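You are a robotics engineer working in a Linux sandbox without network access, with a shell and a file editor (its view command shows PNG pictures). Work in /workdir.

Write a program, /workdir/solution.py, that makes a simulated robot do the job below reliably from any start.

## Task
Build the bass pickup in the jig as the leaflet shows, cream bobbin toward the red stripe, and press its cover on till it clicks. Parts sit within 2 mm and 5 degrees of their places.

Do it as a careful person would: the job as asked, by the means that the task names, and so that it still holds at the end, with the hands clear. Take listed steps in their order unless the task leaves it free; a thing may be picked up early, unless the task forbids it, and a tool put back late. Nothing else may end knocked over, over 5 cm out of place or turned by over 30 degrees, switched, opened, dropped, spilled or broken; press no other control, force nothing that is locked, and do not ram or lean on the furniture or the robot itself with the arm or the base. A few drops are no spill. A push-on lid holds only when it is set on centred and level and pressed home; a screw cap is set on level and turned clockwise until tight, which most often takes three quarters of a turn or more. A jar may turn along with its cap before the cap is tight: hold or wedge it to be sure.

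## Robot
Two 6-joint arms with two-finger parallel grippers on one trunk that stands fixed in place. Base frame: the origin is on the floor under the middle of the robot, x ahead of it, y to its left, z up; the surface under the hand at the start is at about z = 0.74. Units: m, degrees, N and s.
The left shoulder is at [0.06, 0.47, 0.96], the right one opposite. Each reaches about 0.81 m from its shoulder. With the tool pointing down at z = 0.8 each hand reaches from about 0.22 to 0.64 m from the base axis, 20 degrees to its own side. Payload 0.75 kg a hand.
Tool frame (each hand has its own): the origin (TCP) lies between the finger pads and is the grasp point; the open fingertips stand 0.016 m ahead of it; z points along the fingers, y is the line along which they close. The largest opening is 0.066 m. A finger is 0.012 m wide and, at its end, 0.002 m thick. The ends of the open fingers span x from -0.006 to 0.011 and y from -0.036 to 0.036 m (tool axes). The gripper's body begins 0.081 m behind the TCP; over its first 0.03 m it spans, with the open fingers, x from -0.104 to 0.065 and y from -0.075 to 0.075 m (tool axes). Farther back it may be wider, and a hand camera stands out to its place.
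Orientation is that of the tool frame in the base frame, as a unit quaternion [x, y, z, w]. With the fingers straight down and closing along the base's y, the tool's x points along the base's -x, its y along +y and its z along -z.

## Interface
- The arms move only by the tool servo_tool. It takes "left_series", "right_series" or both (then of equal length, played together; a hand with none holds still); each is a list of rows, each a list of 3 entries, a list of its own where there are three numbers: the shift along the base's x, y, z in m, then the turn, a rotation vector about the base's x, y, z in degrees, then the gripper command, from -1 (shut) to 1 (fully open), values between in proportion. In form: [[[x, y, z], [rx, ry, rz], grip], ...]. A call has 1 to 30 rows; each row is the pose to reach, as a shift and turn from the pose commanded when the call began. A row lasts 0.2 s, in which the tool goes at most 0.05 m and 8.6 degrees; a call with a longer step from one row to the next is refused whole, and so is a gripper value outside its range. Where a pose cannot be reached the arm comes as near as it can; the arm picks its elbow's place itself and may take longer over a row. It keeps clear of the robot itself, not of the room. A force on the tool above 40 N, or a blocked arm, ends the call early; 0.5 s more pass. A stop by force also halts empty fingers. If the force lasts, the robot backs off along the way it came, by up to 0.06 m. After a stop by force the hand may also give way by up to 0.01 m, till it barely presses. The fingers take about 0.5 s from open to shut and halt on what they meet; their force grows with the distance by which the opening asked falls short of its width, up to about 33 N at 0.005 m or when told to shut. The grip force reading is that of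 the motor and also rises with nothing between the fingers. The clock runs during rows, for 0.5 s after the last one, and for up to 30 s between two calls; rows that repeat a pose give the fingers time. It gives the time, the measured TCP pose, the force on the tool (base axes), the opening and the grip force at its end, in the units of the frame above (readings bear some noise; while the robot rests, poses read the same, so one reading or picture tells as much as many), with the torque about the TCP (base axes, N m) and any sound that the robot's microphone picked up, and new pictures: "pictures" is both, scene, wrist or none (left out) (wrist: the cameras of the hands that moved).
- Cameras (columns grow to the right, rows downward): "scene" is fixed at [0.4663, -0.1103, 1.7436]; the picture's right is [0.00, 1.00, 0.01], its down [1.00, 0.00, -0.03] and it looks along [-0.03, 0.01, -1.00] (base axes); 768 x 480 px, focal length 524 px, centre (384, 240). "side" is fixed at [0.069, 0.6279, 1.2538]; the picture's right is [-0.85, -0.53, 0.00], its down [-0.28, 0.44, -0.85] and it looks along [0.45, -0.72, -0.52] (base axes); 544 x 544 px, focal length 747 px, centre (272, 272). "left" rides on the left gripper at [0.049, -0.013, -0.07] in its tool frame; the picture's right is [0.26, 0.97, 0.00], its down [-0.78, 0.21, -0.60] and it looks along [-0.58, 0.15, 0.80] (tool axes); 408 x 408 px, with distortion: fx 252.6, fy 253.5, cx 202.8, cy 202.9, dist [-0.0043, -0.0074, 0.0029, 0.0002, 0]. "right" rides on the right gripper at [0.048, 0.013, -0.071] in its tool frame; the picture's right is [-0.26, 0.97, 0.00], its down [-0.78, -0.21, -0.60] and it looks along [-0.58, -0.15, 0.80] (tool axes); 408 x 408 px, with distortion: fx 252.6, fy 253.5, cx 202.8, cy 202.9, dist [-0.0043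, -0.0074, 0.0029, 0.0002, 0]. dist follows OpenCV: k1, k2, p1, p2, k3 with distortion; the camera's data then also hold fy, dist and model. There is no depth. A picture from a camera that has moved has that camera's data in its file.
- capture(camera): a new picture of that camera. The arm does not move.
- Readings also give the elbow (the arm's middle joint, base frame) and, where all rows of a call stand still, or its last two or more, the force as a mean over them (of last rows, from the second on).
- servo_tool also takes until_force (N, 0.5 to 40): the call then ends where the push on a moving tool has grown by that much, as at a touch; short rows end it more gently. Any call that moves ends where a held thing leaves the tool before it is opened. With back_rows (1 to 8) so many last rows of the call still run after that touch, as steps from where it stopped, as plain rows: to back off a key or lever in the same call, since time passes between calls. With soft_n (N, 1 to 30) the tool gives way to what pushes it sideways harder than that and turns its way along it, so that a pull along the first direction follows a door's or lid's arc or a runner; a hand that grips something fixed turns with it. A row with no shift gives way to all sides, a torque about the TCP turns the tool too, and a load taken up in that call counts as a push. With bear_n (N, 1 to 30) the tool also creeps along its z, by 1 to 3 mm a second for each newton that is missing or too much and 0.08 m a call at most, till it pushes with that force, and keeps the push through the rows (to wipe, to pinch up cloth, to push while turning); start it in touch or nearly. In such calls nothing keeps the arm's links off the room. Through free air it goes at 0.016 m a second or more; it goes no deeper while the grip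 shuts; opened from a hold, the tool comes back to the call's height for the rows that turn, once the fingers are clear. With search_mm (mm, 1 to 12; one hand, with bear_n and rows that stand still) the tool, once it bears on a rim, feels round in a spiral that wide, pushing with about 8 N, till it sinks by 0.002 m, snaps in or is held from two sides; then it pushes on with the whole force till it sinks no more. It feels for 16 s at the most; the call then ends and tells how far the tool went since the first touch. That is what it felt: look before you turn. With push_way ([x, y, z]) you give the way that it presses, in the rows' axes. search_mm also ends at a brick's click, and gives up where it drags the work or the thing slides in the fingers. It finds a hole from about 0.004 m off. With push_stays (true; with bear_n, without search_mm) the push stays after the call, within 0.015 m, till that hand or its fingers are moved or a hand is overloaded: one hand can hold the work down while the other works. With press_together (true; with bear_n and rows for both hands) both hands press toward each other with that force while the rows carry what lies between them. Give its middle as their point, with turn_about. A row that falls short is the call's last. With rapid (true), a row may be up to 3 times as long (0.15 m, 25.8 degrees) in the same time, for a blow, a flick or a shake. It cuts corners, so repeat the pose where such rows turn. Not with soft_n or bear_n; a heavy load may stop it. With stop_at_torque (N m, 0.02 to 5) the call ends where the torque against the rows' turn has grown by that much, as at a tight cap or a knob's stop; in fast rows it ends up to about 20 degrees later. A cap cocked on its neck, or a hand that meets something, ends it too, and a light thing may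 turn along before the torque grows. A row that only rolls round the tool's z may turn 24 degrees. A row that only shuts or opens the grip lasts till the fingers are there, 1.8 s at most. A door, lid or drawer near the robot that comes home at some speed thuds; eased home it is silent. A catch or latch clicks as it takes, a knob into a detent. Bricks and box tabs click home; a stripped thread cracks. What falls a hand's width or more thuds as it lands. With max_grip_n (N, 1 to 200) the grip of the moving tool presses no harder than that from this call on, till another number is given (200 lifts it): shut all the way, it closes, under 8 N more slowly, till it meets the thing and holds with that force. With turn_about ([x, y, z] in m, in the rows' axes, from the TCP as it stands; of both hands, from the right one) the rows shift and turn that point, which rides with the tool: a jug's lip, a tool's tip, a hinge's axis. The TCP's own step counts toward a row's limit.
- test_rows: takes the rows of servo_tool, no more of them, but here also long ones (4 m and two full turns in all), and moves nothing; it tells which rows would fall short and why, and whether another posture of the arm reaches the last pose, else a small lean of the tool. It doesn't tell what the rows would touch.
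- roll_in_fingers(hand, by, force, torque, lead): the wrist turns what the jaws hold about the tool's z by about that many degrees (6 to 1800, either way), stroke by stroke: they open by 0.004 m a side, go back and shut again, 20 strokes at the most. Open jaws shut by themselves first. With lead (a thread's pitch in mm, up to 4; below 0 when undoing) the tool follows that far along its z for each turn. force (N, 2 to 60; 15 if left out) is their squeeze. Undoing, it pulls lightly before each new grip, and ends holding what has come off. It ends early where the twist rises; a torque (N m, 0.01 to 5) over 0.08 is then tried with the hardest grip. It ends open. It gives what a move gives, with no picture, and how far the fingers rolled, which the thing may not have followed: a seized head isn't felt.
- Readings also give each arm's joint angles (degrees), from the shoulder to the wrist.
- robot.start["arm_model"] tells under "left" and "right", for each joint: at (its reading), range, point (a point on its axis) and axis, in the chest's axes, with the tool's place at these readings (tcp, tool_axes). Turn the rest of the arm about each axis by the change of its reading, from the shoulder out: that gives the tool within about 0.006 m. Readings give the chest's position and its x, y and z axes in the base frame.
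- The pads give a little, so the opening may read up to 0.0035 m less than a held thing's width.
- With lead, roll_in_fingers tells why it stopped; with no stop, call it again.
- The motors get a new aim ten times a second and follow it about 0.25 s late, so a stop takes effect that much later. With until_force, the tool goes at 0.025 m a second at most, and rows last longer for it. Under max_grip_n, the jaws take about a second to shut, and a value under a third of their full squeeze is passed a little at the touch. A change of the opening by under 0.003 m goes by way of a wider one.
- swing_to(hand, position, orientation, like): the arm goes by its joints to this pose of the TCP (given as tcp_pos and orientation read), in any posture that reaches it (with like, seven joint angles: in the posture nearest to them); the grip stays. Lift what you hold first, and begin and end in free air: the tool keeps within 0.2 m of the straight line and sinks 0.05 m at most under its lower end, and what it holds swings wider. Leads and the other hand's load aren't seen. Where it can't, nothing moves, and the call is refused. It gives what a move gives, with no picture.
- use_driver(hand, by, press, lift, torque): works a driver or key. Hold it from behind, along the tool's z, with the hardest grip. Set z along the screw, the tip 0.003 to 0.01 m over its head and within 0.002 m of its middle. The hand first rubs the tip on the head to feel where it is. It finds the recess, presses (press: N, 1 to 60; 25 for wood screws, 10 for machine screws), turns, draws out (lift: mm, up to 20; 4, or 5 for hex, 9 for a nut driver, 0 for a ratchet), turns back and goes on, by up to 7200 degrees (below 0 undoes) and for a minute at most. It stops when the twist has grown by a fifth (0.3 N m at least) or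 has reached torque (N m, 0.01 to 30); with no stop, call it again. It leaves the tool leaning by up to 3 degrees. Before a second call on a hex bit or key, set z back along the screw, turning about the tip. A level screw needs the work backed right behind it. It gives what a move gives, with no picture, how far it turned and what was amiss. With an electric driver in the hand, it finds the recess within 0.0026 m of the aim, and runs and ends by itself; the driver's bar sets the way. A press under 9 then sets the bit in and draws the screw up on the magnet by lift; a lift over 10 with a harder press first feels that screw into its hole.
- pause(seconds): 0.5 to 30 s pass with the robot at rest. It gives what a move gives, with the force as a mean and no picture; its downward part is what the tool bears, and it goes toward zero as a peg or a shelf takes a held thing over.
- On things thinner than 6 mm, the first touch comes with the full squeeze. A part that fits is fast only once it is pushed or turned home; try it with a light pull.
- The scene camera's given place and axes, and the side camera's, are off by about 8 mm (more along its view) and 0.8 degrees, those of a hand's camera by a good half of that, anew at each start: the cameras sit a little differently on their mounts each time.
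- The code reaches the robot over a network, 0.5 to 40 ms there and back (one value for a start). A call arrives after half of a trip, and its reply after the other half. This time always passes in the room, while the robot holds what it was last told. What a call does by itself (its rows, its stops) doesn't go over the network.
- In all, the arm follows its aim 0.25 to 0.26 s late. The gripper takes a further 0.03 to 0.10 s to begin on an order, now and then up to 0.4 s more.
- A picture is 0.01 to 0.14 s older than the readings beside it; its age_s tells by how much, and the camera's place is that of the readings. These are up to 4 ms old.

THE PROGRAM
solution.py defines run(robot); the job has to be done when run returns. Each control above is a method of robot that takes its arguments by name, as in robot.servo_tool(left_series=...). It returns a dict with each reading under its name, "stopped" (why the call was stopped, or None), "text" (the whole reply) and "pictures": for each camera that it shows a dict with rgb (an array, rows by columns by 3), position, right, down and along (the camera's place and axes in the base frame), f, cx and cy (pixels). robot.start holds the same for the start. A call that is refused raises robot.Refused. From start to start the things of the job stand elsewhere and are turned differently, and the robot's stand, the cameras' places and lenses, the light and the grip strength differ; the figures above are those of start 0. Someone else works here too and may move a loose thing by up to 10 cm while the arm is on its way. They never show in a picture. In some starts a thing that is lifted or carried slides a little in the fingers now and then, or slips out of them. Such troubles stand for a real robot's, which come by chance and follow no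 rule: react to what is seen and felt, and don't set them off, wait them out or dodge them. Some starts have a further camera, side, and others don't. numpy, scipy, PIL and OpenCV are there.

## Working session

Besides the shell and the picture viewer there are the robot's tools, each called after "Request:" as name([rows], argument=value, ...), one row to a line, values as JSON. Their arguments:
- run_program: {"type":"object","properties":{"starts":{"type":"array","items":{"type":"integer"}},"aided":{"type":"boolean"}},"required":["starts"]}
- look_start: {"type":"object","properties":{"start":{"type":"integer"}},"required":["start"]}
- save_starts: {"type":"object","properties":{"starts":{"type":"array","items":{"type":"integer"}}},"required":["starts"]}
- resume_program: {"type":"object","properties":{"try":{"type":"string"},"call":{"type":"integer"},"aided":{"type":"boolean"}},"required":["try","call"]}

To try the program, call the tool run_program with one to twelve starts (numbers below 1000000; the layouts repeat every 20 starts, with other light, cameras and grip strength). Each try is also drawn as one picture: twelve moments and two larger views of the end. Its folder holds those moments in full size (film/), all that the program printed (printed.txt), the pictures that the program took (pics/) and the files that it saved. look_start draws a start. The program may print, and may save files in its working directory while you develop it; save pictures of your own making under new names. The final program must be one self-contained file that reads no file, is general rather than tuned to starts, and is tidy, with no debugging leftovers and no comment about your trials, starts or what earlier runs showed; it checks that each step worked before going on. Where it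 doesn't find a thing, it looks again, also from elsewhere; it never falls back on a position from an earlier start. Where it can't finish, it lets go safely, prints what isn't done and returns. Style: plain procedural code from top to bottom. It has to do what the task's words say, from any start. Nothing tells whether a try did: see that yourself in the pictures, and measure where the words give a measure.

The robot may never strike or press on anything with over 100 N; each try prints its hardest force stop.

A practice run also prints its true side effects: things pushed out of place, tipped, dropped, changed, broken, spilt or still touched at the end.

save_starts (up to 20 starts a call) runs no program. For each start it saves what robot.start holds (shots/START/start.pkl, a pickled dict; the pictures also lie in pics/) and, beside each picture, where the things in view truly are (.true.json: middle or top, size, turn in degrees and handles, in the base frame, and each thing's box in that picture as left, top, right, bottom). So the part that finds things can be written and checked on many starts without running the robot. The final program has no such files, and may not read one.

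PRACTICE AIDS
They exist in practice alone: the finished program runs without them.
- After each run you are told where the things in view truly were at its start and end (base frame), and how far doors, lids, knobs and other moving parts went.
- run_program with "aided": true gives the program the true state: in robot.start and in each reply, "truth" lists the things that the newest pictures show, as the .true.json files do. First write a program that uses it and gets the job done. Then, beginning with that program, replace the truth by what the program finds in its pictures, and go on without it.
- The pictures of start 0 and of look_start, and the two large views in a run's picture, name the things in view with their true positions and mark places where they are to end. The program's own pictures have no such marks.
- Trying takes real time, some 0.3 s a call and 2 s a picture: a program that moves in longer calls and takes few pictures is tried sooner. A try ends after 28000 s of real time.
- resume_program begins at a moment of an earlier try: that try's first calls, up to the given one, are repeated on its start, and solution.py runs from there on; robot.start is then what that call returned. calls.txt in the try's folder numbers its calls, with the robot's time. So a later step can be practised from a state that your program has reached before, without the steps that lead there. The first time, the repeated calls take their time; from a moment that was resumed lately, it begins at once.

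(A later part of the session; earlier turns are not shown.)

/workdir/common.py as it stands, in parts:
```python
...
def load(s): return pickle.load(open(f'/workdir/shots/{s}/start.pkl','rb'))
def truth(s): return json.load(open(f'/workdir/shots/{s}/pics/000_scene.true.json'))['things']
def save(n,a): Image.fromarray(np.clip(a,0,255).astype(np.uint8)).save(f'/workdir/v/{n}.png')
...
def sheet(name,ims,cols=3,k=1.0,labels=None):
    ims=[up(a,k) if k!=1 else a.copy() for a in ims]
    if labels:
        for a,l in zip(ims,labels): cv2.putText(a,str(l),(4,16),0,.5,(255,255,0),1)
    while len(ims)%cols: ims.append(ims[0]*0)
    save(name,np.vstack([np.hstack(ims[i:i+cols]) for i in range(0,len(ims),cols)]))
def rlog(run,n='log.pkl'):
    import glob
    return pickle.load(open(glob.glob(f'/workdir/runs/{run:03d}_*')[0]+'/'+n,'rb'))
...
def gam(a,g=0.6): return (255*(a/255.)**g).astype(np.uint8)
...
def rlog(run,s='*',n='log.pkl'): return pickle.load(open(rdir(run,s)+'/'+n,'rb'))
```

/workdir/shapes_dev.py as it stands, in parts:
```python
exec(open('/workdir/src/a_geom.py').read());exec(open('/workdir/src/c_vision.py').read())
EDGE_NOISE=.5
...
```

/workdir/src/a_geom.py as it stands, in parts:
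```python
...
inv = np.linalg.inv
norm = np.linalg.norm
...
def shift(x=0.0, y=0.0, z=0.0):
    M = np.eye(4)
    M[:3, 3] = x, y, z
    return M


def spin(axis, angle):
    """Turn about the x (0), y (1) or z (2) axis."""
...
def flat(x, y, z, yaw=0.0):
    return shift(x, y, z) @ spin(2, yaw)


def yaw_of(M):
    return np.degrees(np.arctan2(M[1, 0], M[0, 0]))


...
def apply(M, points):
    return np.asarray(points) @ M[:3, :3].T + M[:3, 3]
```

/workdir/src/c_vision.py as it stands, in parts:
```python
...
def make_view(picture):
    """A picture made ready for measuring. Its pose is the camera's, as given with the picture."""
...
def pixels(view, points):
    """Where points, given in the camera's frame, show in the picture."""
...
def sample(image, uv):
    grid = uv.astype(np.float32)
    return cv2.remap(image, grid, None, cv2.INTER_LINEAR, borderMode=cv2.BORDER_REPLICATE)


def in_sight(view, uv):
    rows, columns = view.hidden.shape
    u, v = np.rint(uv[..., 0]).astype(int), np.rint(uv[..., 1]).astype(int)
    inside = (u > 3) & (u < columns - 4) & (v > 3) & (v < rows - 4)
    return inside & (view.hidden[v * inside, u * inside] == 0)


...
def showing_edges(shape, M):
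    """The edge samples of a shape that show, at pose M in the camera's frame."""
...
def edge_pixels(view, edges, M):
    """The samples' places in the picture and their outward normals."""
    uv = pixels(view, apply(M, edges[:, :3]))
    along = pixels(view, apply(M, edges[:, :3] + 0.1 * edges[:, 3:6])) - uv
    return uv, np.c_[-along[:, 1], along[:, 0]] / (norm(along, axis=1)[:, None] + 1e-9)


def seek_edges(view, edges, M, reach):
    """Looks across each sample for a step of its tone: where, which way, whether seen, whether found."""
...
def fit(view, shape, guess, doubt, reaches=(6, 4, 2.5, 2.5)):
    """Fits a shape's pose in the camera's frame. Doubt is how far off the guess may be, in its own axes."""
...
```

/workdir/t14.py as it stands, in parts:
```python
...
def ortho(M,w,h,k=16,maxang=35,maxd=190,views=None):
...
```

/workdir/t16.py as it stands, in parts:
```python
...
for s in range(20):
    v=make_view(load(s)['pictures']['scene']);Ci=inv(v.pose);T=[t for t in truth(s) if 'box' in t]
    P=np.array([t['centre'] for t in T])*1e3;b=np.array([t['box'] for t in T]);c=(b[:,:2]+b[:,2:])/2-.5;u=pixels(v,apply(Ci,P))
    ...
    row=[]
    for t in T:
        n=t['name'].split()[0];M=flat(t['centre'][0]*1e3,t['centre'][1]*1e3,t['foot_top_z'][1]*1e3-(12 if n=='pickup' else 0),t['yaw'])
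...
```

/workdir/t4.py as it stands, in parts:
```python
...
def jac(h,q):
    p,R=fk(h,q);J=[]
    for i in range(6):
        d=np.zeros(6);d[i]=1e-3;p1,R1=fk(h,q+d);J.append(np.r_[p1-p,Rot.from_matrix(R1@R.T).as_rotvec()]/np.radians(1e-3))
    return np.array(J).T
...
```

```bash
cd /workdir && python - <<'E'
from common import *
for s in list(range(0,40)):
    T=truth(s);c=load(s)['pictures']['scene'];print(s,sum('box' in t for t in T),T[0]['centre'][:2],np.round(c['position'],1).tolist(),int(c['f']),'side' in load(s)['pictures'],end=' | ')
print([t for s in range(20) for t in truth(s) if 'box' not in t][:2])
E
sed -i "s/T=\[t for t in truth(s) if 'box' in t\]/T0=truth(s);T=[t for t in T0 if 'box' in t]/; s/for t in T:/for t in T0:/" t16.py && python t16.py
```

```text
0 12 [0.39, -0.328] [0.5, -0.1, 1.7] 524 True | 1 16 [0.343, -0.271] [0.2, -0.0, 1.7] 572 True | 2 16 [0.364, -0.031] [0.6, -0.1, 1.8] 587 True | 3 7 [0.395, -0.305] [0.6, 0.1, 2.1] 659 True | 4 13 [0.426, -0.308] [0.2, 0.0, 1.7] 568 True | 5 16 [0.346, -0.042] [0.2, -0.3, 1.7] 632 True | 6 15 [0.372, -0.07] [0.6, 0.0, 1.8] 608 True | 7 16 [0.394, -0.363] [0.6, -0.2, 1.8] 659 True | 8 15 [0.399, -0.167] [0.6, 0.0, 1.7] 537 True | 9 13 [0.305, -0.197] [0.2, -0.7, 1.4] 656 True | 10 15 [0.547, -0.113] [0.1, -0.2, 1.7] 659 True | 11 15 [0.362, -0.019] [0.5, -0.0, 1.8] 583 True | 12 15 [0.359, -0.125] [0.0, -0.0, 1.8] 647 True | 13 16 [0.355, -0.074] [0.6, -0.2, 1.7] 586 True | 14 16 [0.335, -0.03] [0.7, -0.1, 1.8] 571 True | 15 10 [0.322, -0.018] [0.2, 0.3, 1.7] 477 True | 16 16 [0.421, -0.436] [0.2, -0.1, 1.7] 618 True | 17 14 [0.35, -0.243] [0.6, -0.0, 1.7] 526 True | 18 16 [0.318, 0.007] [0.1, 0.3, 1.7] 659 True | 19 6 [0.343, -0.195] [0.6, 0.2, 2.1] 659 True | 20 11 [0.39, -0.328] [0.4, -0.0, 1.7] 473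 True | 21 9 [0.343, -0.271] [0.1, 0.1, 2.1] 659 True | 22 5 [0.364, -0.031] [0.4, 0.1, 2.2] 659 True | 23 15 [0.395, -0.305] [0.2, -0.3, 1.7] 578 True | 24 16 [0.426, -0.308] [0.1, -0.1, 1.7] 659 True | 25 11 [0.346, -0.042] [0.6, -0.3, 2.1] 659 True | 26 16 [0.372, -0.07] [0.0, -0.1, 1.8] 659 True | 27 16 [0.394, -0.363] [0.7, -0.2, 1.7] 659 True | 28 15 [0.399, -0.167] [0.2, -0.3, 1.7] 587 True | 29 14 [0.305, -0.197] [0.2, -0.6, 1.5] 619 True | 30 16 [0.547, -0.113] [0.1, -0.2, 1.7] 653 True | 31 16 [0.362, -0.019] [0.6, -0.1, 1.7] 659 True | 32 16 [0.359, -0.125] [-0.2, 0.5, 1.4] 659 True | 33 15 [0.355, -0.074] [0.2, -0.2, 1.7] 586 True | 34 5 [0.335, -0.03] [0.5, -0.0, 2.2] 659 True | 35 15 [0.322, -0.018] [-0.0, -0.2, 2.0] 659 True | 36 16 [0.421, -0.436] [0.7, 0.3, 1.6] 475 True | 37 16 [0.35, -0.243] [0.7, -0.1, 1.7] 610 True | 38 16 [0.318, 0.007] [0.6, -0.1, 1.7] 609 True | 39 16 [0.343, -0.196] [0.0, -0.1, 1.7] 578 True | [{'name': 'gold pole piece', 'centre': [0.438, -0.043, 0.752], 'size': [0.01, 0.009, 0.024], 'yaw': 79.0, 'tilt': 0, 'foot_top_z': [0.74, 0.763]}, {'name': 'gold pole piece', 'centre': [0.457, 0.002, 0.752], 'size': [0.01, 0.009, 0.024], 'yaw': 164.0, 'tilt': 0, 'foot_top_z': [0.74, 0.763]}]
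pickup [-0.42  0.65 -0.12] [-0.37  0.67 -0.1 ] [-0.25  0.72 -0.07] [-0.16  0.76 -0.03] [-0.14  0.81 -0.02]
ferrite [-0.38  0.25  0.23] [-0.35  0.26  0.24] [-0.3   0.26  0.25] [-0.26  0.27  0.26] [-0.17  0.28  0.28]
spacer [0.69 0.21 0.11] [0.74 0.22 0.13] [0.8  0.24 0.15] [0.84 0.25 0.17] [0.91 0.27 0.2 ]
cream [ 0.56  0.2  -0.03] [0.76 0.21 0.01] [0.79 0.21 0.02] [0.81 0.22 0.03] [0.86 0.24 0.09]
gold [ 0.12  0.   -0.5 ] [ 0.24  0.04 -0.42] [ 0.55  0.11 -0.35] [ 0.8   0.24 -0.21] [0.98 0.31 0.17]
black [-0.85  0.16  0.19] [-0.76  0.22  0.2 ] [-0.47  0.26  0.22] [-0.34  0.28  0.23] [-0.19  0.29  0.24]
silver [0.47 0.16 0.09] [0.52 0.2  0.13] [0.85 0.25 0.18] [1.02 0.28 0.22] [1.11 0.32 0.28]
tab [95.79 70.21 50.39] [100.74  72.88  52.98] [107.9   77.58  58.06] [115.97  81.4   61.57] [130.49  89.93  64.46]
```

View /workdir/v/a.png

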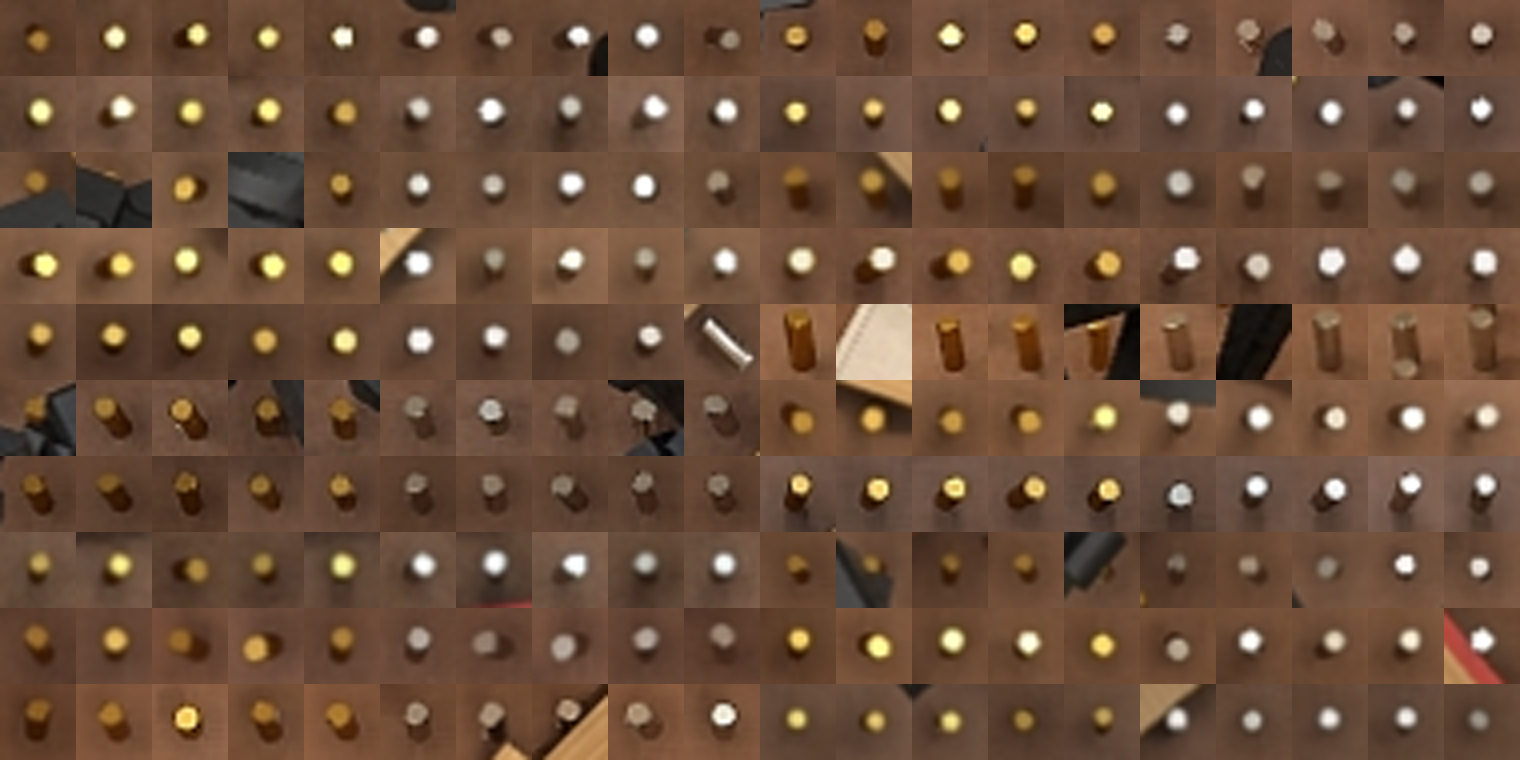

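```bash
cd /workdir && rm v/a.png; cat > t17.py <<'E'
from t4 import *
L=rlog(9,17)[1:];D=np.load('st9.npz');Q,C=D['Q'],D['C'];h='right'
tau=np.array([jac(h,q).T@np.r_[l['r'][h+'_wrist_force'],l['r'][h+'_moment']] for q,l in zip(Q,L)])
for j in range(6):
    e=(Q-C)[:,j];k,b=np.polyfit(e,tau[:,j],1);print(j,'K Nm/deg %.3f zero at %.2f res %.3f'%(k,-b/k,np.std(tau[:,j]-k*e-b)),'tau range',np.percentile(tau[:,j],[5,95]),'e',np.percentile(e,[5,95]))
E
python t17.py; cat > t18.py <<'E'
from t14 import *
import t14
def one(tag,M,w,h,k):
    v=[o[3] for o in V if o[0]==tag][0];v.hidden*=0;old=t14.V;t14.V=[(0,0,0,v)];t14.in_sight=lambda v,uv:np.ones(1);a=ortho(M,w,h,k,89,999);t14.V=old;return a
save('a',np.vstack([np.hstack([one(t,P('ferrite')@shift(0,0,z),110,240,3) for t,z in(('rack2',0),('rack2',-8),('rack0',0),('rack0',-8))])]))
E
python t18.py
```

```text
0 K Nm/deg 0.442 zero at -0.01 res 0.389 tau range [-0.622  0.682] e [-0.191  0.303]
1 K Nm/deg 0.480 zero at 0.75 res 0.617 tau range [-0.774  1.296] e [0.564 2.154]
2 K Nm/deg 2.149 zero at 0.27 res 0.972 tau range [-1.702  2.036] e [-0.286  0.922]
3 K Nm/deg 0.195 zero at 0.13 res 0.158 tau range [-0.295  0.228] e [-0.411  0.245]
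4 K Nm/deg 0.604 zero at -0.07 res 0.707 tau range [-1.155  1.241] e [-0.472  0.539]
5 K Nm/deg 0.025 zero at 0.17 res 0.028 tau range [-0.05   0.046] e [-0.459  0.388]
```

View /workdir/v/a.png

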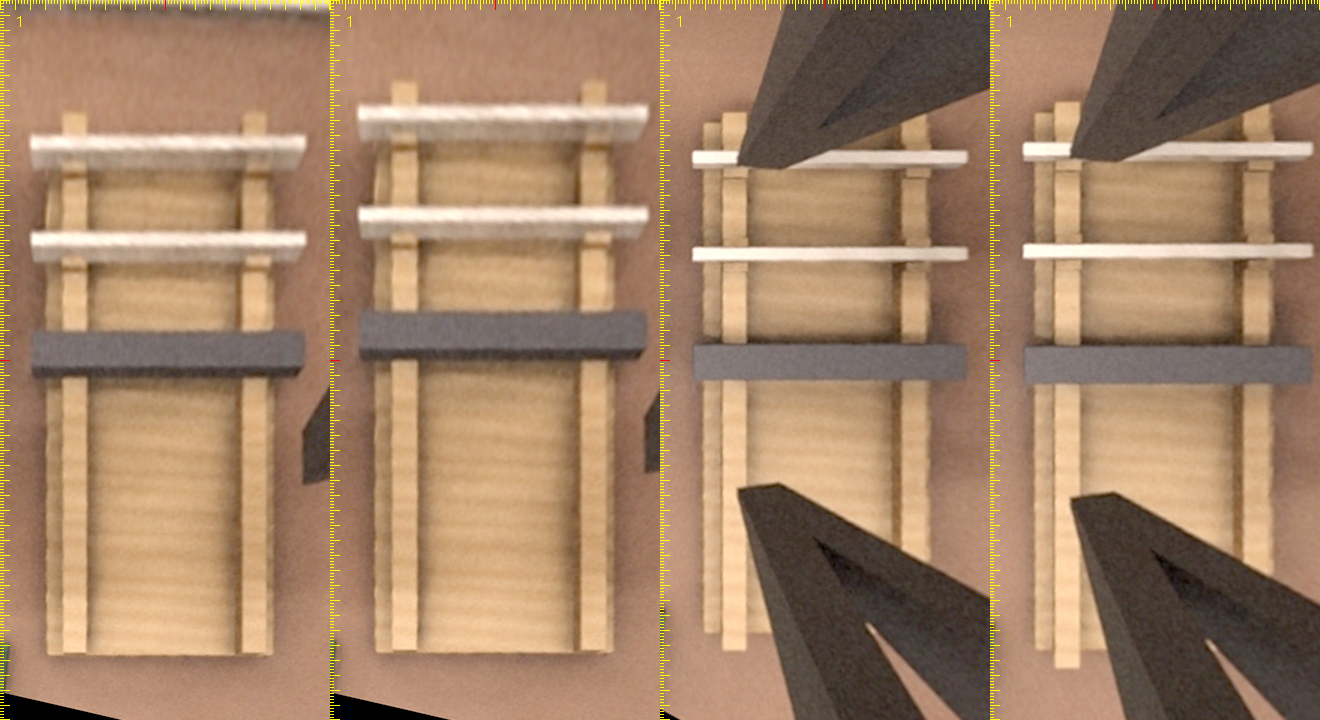

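```bash
cd /workdir && rm -f v/a.png && mv src/c_vision.py src/d_vision.py && sed -i 's/c_vision/d_vision/' shapes_dev.py && cat > src/c_shapes.py <<'E'
# ---------------------------------------------------------------- what the things look like

TABLE = 740.0
EDGE_NOISE = 0.6

# An edge sample holds its place, its direction (inside to the left), its tone (weights of red, green
# and blue by which the inside exceeds the outside) and the slopes of view at which it shows.
ALWAYS, FACING, AVERTED = (-np.inf, np.inf), (0, np.inf), (-np.inf, 0)
LIGHT, DARK, RED, WHITE, GREEN = (0, 1, 0), (-0.3, -0.7, 0), (0.7, -1, 0), (-0.3, 0, 1), (-1, 0.8, 0)


def line(start, end, tone, when=ALWAYS, pitch=3.0, trim=1.0):
    way = np.subtract(end, start)
    length = norm(way)
    steps = np.linspace(trim, length - trim, max(2, int(length / pitch)))[:, None]
    return np.c_[start + steps * way / length, np.tile([*way / length, *tone, *when], (len(steps), 1))]


def oblong(x, y, z, length, width, tone, when=ALWAYS, pitch=3.0, trim=1.0):
    """Four lines: the -x end, the -y side, the +x end and the +y side."""
    corners = [(x + a * length / 2, y + b * width / 2, z) for a, b in ((-1, -1), (1, -1), (1, 1), (-1, 1))]
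    return [line(corners[i - 1], corners[i], tone, when, pitch, trim) for i in range(4)]


def arc(x, y, z, diameter, tone, count=12, start=0, end=360, when=ALWAYS):
    a = np.radians(start + (np.arange(count) + 0.5) / count * (end - start))
    return np.c_[x + np.cos(a) * diameter / 2, y + np.sin(a) * diameter / 2, z + 0 * a,
                 -np.sin(a), np.cos(a), 0 * a, np.tile([*tone, *when], (count, 1))]


def jig_edges():
    edges = oblong(0, 0, 16.8, 169.4, 89.4, LIGHT, pitch=5, trim=4)[:3]
    edges += oblong(0, 40.45, 16.8, 99.7, 8.45, RED, trim=2)[:3]
    edges += [line((x, 44.7, 16.8), (x - 34.7, 44.7, 16.8), LIGHT, pitch=5, trim=4) for x in (84.7, -50)]
    for end in (-1, 1):
        edges += oblong(55.35 * end, 0, 21.35, 5.7, 40.4, WHITE, AVERTED, trim=1.8)
        for y in (-29, 29):
            edges += oblong(40 * end, y, 21.35, 20.35, 5.5, WHITE, AVERTED, trim=1.8)
    return edges


def holder_edges():
    holes = [arc(32.05 * i, y, 12.3, 10.4, DARK, 10) for i in range(-2, 3) for y in (-18, 18)]
    return oblong(0, 0, 12.3, 166.4, 72.3, LIGHT, pitch=5, trim=3) + holes


def plate_edges():
    return (oblong(0, 0, 0.2, 101.6, 48.8, GREEN, FACING) + oblong(0, 0, 1.4, 101.6, 48.8, GREEN, AVERTED)[1::2]
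            + oblong(0, 0, 1.4, 101.6, 48.8, GREEN, (-0.35, 0))[::2]
            + oblong(0, 0, 7.5, 96.4, 44, GREEN, (-np.inf, -0.55))[::2])


def bobbin_edges(length, width, tone, hole_tone):
    edges = oblong(0, 0, 12.3, length, width, tone, trim=6.4)
    edges += [arc(17 * i, 0, 12.3, 9.4, hole_tone) for i in range(-2, 3)]
    edges += [arc(x, 0, 12.3, 3.0, hole_tone, 6) for x in (-43.5, 43.5)]
    for i, (a, b) in enumerate(((1, 1), (-1, 1), (-1, -1), (1, -1))):
        edges.append(arc(a * (length / 2 - 6.4), b * (width / 2 - 6.4), 12.3, 12.8, tone, 4, 90 * i, 90 * i + 90))
    return edges


def strip_edges(length, width, tone):
    return oblong(0, 0, 5.6, length, width, tone, AVERTED, 2) + oblong(0, 0, 0.3, length, width, tone, FACING, 2)


def cover_edges():
    return oblong(0, 0, 19.9, 102.2, 49.2, (-0.5, 0, 1)) + oblong(0, 0, 19.9, 91.7, 39.1, (0.3, 0, -1))


def pole_edges(top_tone, side_tone):
    return [arc(0, 0, 22.5, 8.9, top_tone, 20), arc(0, 0, 1, 9.2, side_tone, 8, -70, 70, (0.05, np.inf)),
            line((0, 4.65, 1), (0, 4.65, 22), side_tone), line((0, -4.65, 22), (0, -4.65, 1), side_tone)]


def make_shape(size, edges, patches, solids=None, grip_height=0.0, is_round=False):
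    """Patches are (colour, x, y, length, width, rim) as seen from above; solids are (x, y, length, width, height)."""
    return SimpleNamespace(size=np.array(size, float), edges=np.vstack(edges), patches=patches, round=is_round,
                           solids=solids or [(0, 0, *size)], grip_height=grip_height)


SHAPES = {
    "jig": make_shape((170, 90, 16.8), jig_edges(), [("wood", 0, 0, 168, 88, 0), ("red", 0, 41, 100, 9, 0)]),
    "holder": make_shape((166, 72, 12.3), holder_edges(), [("wood", 0, 0, 166, 72, 0)]),
    "rack": make_shape((180, 80, 10), oblong(0, 0, 6, 180, 80, LIGHT), [("wood", 0, 0, 176, 78, 0)],
                       [(0, 0, 180, 80, 6), (0, 30, 180, 8, 14), (0, -30, 180, 8, 14)]),
    "base plate": make_shape((101.6, 48.8, 7.5), plate_edges(), [("green", 0, 0, 102, 49, 0)], grip_height=0.2),
    "ferrite bar": make_shape((88, 12, 6), strip_edges(88.1, 11.8, (0, -1, 0.5)), [("grey", 0, 0, 88, 12, 0)],
                              grip_height=1.5),
    "spacer": make_shape((88, 4, 6), strip_edges(88.2, 4.1, WHITE), [("white", 0, 0, 88, 4, 0)], grip_height=1.5),
    "cream bobbin": make_shape((96, 21.5, 12.5), bobbin_edges(96.0, 21.8, (0, 0.7, 0.3), DARK),
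                               [("cream", 0, 0, 94, 21, 0)], grip_height=8.0),
    "black bobbin": make_shape((96, 21.5, 12.5), bobbin_edges(95.6, 21.5, (-1, -0.4, 0.6), (0.5, -0.5, -1)),
                               [("grey", 0, 0, 94, 21, 0)], grip_height=8.0),
    "cover": make_shape((102, 49, 20), cover_edges(), [("metal", 0, 0, 102, 49, 5)], grip_height=9.0),
    "silver pole": make_shape((9.4, 9.4, 23), pole_edges((-0.4, 0, 1), (-0.5, -0.5, 0)), [], grip_height=11.0,
                              is_round=True),
    "gold pole": make_shape((9.4, 9.4, 23), pole_edges((0.3, 1, -0.6), (0.5, 0, -1)), [], grip_height=11.0,
                            is_round=True),
}


def finger_shape(opening):
    edges = []
    for side in (1, -1):
        outline = [(x, side * (opening / 2 + y), z) for x, y, z in (
            (15.7, 17.5, -20), (8.45, 2, 15.9), (8.45, 0.05, 15.9), (-1.4, 0.05, 15.9), (-18.2, 4.73, -30))][::side]
        edges += [line(a, b, DARK, pitch=2, trim=0.7) for a, b in zip(outline, outline[1:])]
    return make_shape((0, 0, 0), edges, [])


def box_corners(x, y, length, width, height):
    return np.array([(x + a * length, y + b * width, z) for a in (-0.5, 0.5) for b in (-0.5, 0.5) for z in (0, height)])


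E
cat > src/e_survey.py <<'E'
# ---------------------------------------------------------------- finding things anywhere on the table

MAP_STEP = 2.0
MAP = np.stack(np.meshgrid(np.arange(210, 750, MAP_STEP), np.arange(-580, 540, MAP_STEP), indexing="ij"), -1)

# Ranges of (brightness, green over red, blue over green), as logarithms against the table's colour.
COLOURS = {
    "table": ((-0.9, -0.07, -0.07), (0.25, 0.08, 0.08)),
    "wood": ((0.15, -0.03, -0.3), (0.8, 0.16, -0.06)),
    "red": ((-1.2, -2.0, -0.3), (0.4, -0.5, 0.6)),
    "green": ((-1.2, 0.55, -0.3), (0.1, 1.2, 0.1)),
    "grey": ((-1.6, 0.14, 0.1), (-0.1, 0.4, 0.45)),
    "white": ((0.3, 0.12, 0.06), (1.4, 0.4, 0.4)),
    "cream": ((0.5, 0.15, -0.08), (1.3, 0.35, 0.12)),
    "metal": ((0.15, 0.12, 0.1), (1.5, 0.45, 0.45)),
}


def top_view(view, height):
    """The picture as a map from above, true at this height above the table, and what of it is in sight."""
    uv = pixels(view, apply(inv(view.pose), np.dstack([MAP, np.full(MAP.shape[:2], TABLE + height)])))
    seen = in_sight(view, uv)
    logs = np.log(sample(view.image, uv) + 10)
    middle = seen & (abs(MAP - (440, -30)) < (160, 330)).all(2)
    logs -= np.median(logs[middle if middle.any() else seen], 0)
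    return np.dstack([logs.mean(2), logs[..., 1] - logs[..., 0], logs[..., 2] - logs[..., 1]]), seen


def colour_map(top, colour):
    (low, high), (tones, seen) = COLOURS[colour], top
    beyond = np.maximum(np.maximum(low - tones, tones - high), 0) / (0.2, 0.07, 0.07)
    return (np.clip(1 - norm(beyond, axis=2), 0, 1) * seen).astype(np.float32)


def outside(points, M, x, y, length, width):
    """How far points of the plane lie outside a rectangle; negative within it."""
    local = (points - M[:2, 3]) @ spin(2, yaw_of(M))[:2, :2] - (x, y)
    return np.maximum(abs(local[..., 0]) - length / 2, abs(local[..., 1]) - width / 2)


def peaks_of(scores, count, spacing):
    scores, found = scores.copy(), []
    for _ in range(count):
        index = np.unravel_index(scores.argmax(), scores.shape)
        found.append((index, scores[index]))
        scores[norm(MAP - MAP[index], axis=2) < spacing] = -9
    return found


def spot_parts(view, kind, count):
    """The best places for a shape by its colours, each as (score, pose)."""
    shape = SHAPES[kind]
    floor = 14 if kind in ("ferrite bar", "spacer") else 0
    top = top_view(view, floor + shape.size[2])
    ticks = np.arange(-int(shape.size[0] * 0.3) - 6, int(shape.size[0] * 0.3) + 7) * MAP_STEP
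    grid = np.stack(np.meshgrid(ticks, ticks, indexing="ij"), -1)
    yaws = np.arange(0, 360, 6) if kind == "jig" else np.arange(0, 180, 3 if kind == "spacer" else 5)
    scores = np.zeros((len(yaws), *MAP.shape[:2]), np.float32)
    for colour, x, y, length, width, rim in shape.patches:
        shade = colour_map(top, colour)
        for score, yaw in zip(scores, yaws):
            depth = outside(grid, spin(2, yaw), x, y, length, width)
            depth = np.maximum(depth, -rim - depth) if rim else depth
            within, around = depth < 0, (depth > 2) & (depth < 9)
            kernel = within / within.sum() - 1.5 * around / around.sum()
            score += cv2.filter2D(shade, -1, kernel) / len(shape.patches)
    spotted = []
    for index, score in peaks_of(scores.max(0), count + 2, 25):
        guess = inv(view.pose) @ flat(*MAP[index], TABLE + floor, yaws[scores[:, index[0], index[1]].argmax()])
        match = fit(view, shape, guess, (3, 3, 0.1, 0.1, 0.1, 3), (3, 2, 2))
        if score > 0.15:
            spotted.append(((score + match.share) / 2, view.pose @ match.pose))
    return sorted(spotted, key=lambda entry: -entry[0])[:count]


def spot_poles(view, taken):
    """Small bright spots amid bare table, outside the taken part of the map, as (kind, score, pose)."""
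    tones, seen = top = top_view(view, SHAPES["gold pole"].size[2])
    bare = colour_map(top, "table")
    ticks = np.arange(-7, 8) * MAP_STEP
    radius = np.hypot(*np.meshgrid(ticks, ticks))
    core, ring = ((mask / mask.sum()).astype(np.float32) for mask in (radius < 3.5, (radius > 8) & (radius < 14)))
    bare_around = cv2.filter2D(bare, -1, ring)
    excess = cv2.filter2D(tones, -1, core) - cv2.filter2D(tones * bare[..., None], -1, ring) / (bare_around[..., None] + 1e-3)
    gleam = excess[..., 0] + np.clip(excess[..., 1], -1, 0.2) + np.minimum(abs(excess[..., 2]), 0.4)
    clear = cv2.erode((seen & ~taken).astype(np.uint8), np.ones((3, 3)))
    scores = np.tanh(gleam / 0.6) * np.clip((bare_around - 0.4) / 0.25, 0, 1) * clear * (excess[..., 0] > -0.15)
    spotted = []
    for index, score in peaks_of(scores + 0.05 * gleam * (scores > 0), 16, 15):
        bright, _, blue = excess[index]
        if score > 0.4:
            kind = "silver pole" if blue > 0.1 * bright else "gold pole"
            spotted.append((kind, score, flat(*MAP[index], TABLE)))
    return spotted


def spot_leaflet(view):
    """The standing leaflet's foot: its x, and the y of its two ends."""
    paper = cv2.morphologyEx((colour_map(top_view(view, 0), "metal") > 0.5).astype(np.uint8), cv2.MORPH_OPEN, np.ones((4, 4)))
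    paper[(MAP[..., 0] < 540) | (abs(MAP[..., 1]) > 500)] = 0
    rows = np.flatnonzero(paper.sum(1) * MAP_STEP > 220)
    if not len(rows):
        return None
    ends = MAP[0, paper[rows[0]:rows[0] + 4].any(0), 1]
    return MAP[rows[0], 0, 0], np.median(ends) - 215, np.median(ends) + 215


E
cat > lib.py <<'E'
import glob as _g
for _f in sorted(_g.glob('/workdir/src/*.py')): exec(compile(open(_f).read(),_f,'exec'))
from common import *
np.set_printoptions(suppress=True,linewidth=200,precision=2)
def drawfit(view,items,k=2,g=1):
    a=np.ascontiguousarray(gam(cv2.resize(view.lens['rgb'],None,fx=k,fy=k,interpolation=cv2.INTER_CUBIC),g))
    for sh,M in items:
        E=showing_edges(sh,M);uv,n=edge_pixels(view,E,M);q,_,vis,ok=seek_edges(view,E,M,2.5)
        for p,pq,o,v in zip(uv,q,ok,vis):
            if v: cv2.circle(a,tuple(int(round(16*((t+.5)*k-.5))) for t in p),12,(0,255,0) if o and norm(p-pq)<.8 else (0,80,255),-1,cv2.LINE_AA,4)
    return a
E
cat > t19.py <<'E'
from lib import *
import sys
from multiprocessing import Pool
cv2.setNumThreads(1)
def one(s):
    v=make_view(load(s)['pictures']['scene']);T=truth(s)
    a=sample(v.lens['rgb'],pixels(v,apply(inv(v.pose),np.dstack([MAP,MAP[...,0]*0+752])))).copy();px=lambda P:np.rint((np.array(P)[...,:2]-MAP[0,0])/2)[...,::-1].astype(np.int32)
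    taken=np.zeros(MAP.shape[:2],bool);o=''
    for k in list(SHAPES)[:9]:
        o+=' '+k[:3]
        for sc,M in spot_parts(v,k,3 if k=='spacer' else 2)[:]: o+=' %2d'%(sc*100)
        for sc,M in spot_parts(v,k,2 if k=='spacer' else 1):
            cv2.polylines(a,[px(apply(M,box_corners(0,0,*SHAPES[k].size))[[0,2,6,4]])],True,(0,255,0) if sc>.5 else (255,0,255));taken|=outside(MAP,M,0,0,*SHAPES[k].size[:2])<3
    lf=spot_leaflet(v)
    if lf: cv2.line(a,tuple(px([lf[0],lf[1]])),tuple(px([lf[0],lf[2]])),(255,0,0));taken|=(MAP[...,0]>lf[0]-4)&(MAP[...,1]>lf[1])&(MAP[...,1]<lf[2])
    P=spot_poles(v,taken)
    for k,sc,M in P: cv2.circle(a,tuple(px(M[:2,3])),int(4+sc*5),(255,255,0) if k[0]=='g' else (0,255,255))
    return a[::-1,::-1].copy()[15:-15,20:-20],f'{s:2d}'+o+f' poles {len(P)}'
if __name__=='__main__':
    ss=eval(sys.argv[1]);R=Pool(2).map(one,ss);print(*[r[1] for r in R],sep='\n');sheet('a',[r[0] for r in R],3,1,list(ss))
E
time python t19.py 'range(19,40)'
```

```text
19 jig 84 41 hol 71 69 rac 63 52 bas 89 55 fer 89 78 spa 97 97 93 cre 83 45 bla 83 55 cov 96 56 poles 16
20 jig 91 47 hol 92 63 rac 67 57 bas 48 33 fer 64 59 spa 95 94 84 cre 87 51 bla 76 55 cov 70 44 poles 16
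21 jig 56 41 hol 39 38 rac 49 43 bas 89 56 fer 76 56 spa 94 93 89 cre 88 56 bla 47 42 cov 97 54 poles 16
22 jig 90 49 hol 39 33 rac 58 40 bas 88 51 fer 76 71 spa 93 92 82 cre 62 47 bla 76 58 cov 97 51 poles 16
23 jig 88 53 hol 61 53 rac 56 56 bas 86 51 fer 82 65 spa 90 89 83 cre 79 58 bla 63 36 cov 96 53 poles 16
24 jig 94 50 hol 95 64 rac 66 59 bas 90 52 fer 93 78 spa 94 92 79 cre 89 43 bla 49 46 cov 94 53 poles 16
25 jig 93 48 hol 85 66 rac 72 64 bas 84 48 fer 88 61 spa 97 97 93 cre 87 55 bla 78 40 cov 98 52 poles 16
26 jig 92 55 hol 84 64 rac 67 56 bas 93 49 fer 92 61 spa 90 64 59 cre 32 28 bla 73 42 cov 37 37 poles 16
27 jig 93 53 hol 94 63 rac 65 60 bas 79 47 fer 92 58 spa 97 96 92 cre 86 47 bla 77 43 cov 93 51 poles 16
28 jig 24 23 hol 85 54 rac 58 40 bas 26 14 fer 79 55 spa 93 92 85 cre 73 42 bla 62 39 cov 94 48 poles 16
29 jig 92 54 hol 75 57 rac 63 56 bas 78 56 fer 93 66 spa 96 96 91 cre 84 57 bla 48 47 cov 95 50 poles 16
30 jig 23 23 hol 83 48 rac 56 42 bas 15 15 fer 81 79 spa 97 96 94 cre 82 52 bla 66 54 cov 78 50 poles 16
31 jig 93 49 hol 94 64 rac 75 65 bas 90 48 fer 93 61 spa 98 98 93 cre 88 48 bla 81 62 cov 93 49 poles 16
32 jig 74 42 hol 90 58 rac 69 49 bas 91 56 fer 96 64 spa 72 69 66 cre 86 57 bla 76 53 cov 89 49 poles 16
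33 jig 28 25 hol 73 62 rac 56 45 bas 91 50 fer 79 56 spa 97 94 88 cre 88 46 bla 53 38 cov 66 52 poles 16
34 jig 83 45 hol 60 55 rac 65 49 bas 84 48 fer 79 78 spa 93 92 82 cre 86 56 bla 88 52 cov 99 51 poles 16
35 jig 23 22 hol 76 47 rac 45 40 bas 91 49 fer 75 75 spa 92 91 90 cre 87 57 bla 38 37 cov 96 52 poles 16
36 jig 91 48 hol 90 60 rac 65 62 bas 87 52 fer 90 74 spa 98 96 92 cre 84 42 bla 67 47 cov 96 52 poles 16
37 jig 84 47 hol 82 55 rac 69 64 bas 86 47 fer 88 57 spa 98 97 92 cre 76 41 bla 72 40 cov 98 56 poles 16
38 jig 81 42 hol 92 64 rac 74 65 bas 87 46 fer 93 58 spa 98 98 93 cre 85 46 bla 73 59 cov 99 51 poles 12
39 jig 60 37 hol 77 55 rac 50 40 bas 91 51 fer 90 69 spa 89 73 72 cre 49 41 bla 57 50 cov 39 38 poles 16
real	2m34.892s
user	3m59.431s
sys	0m1.342s
```

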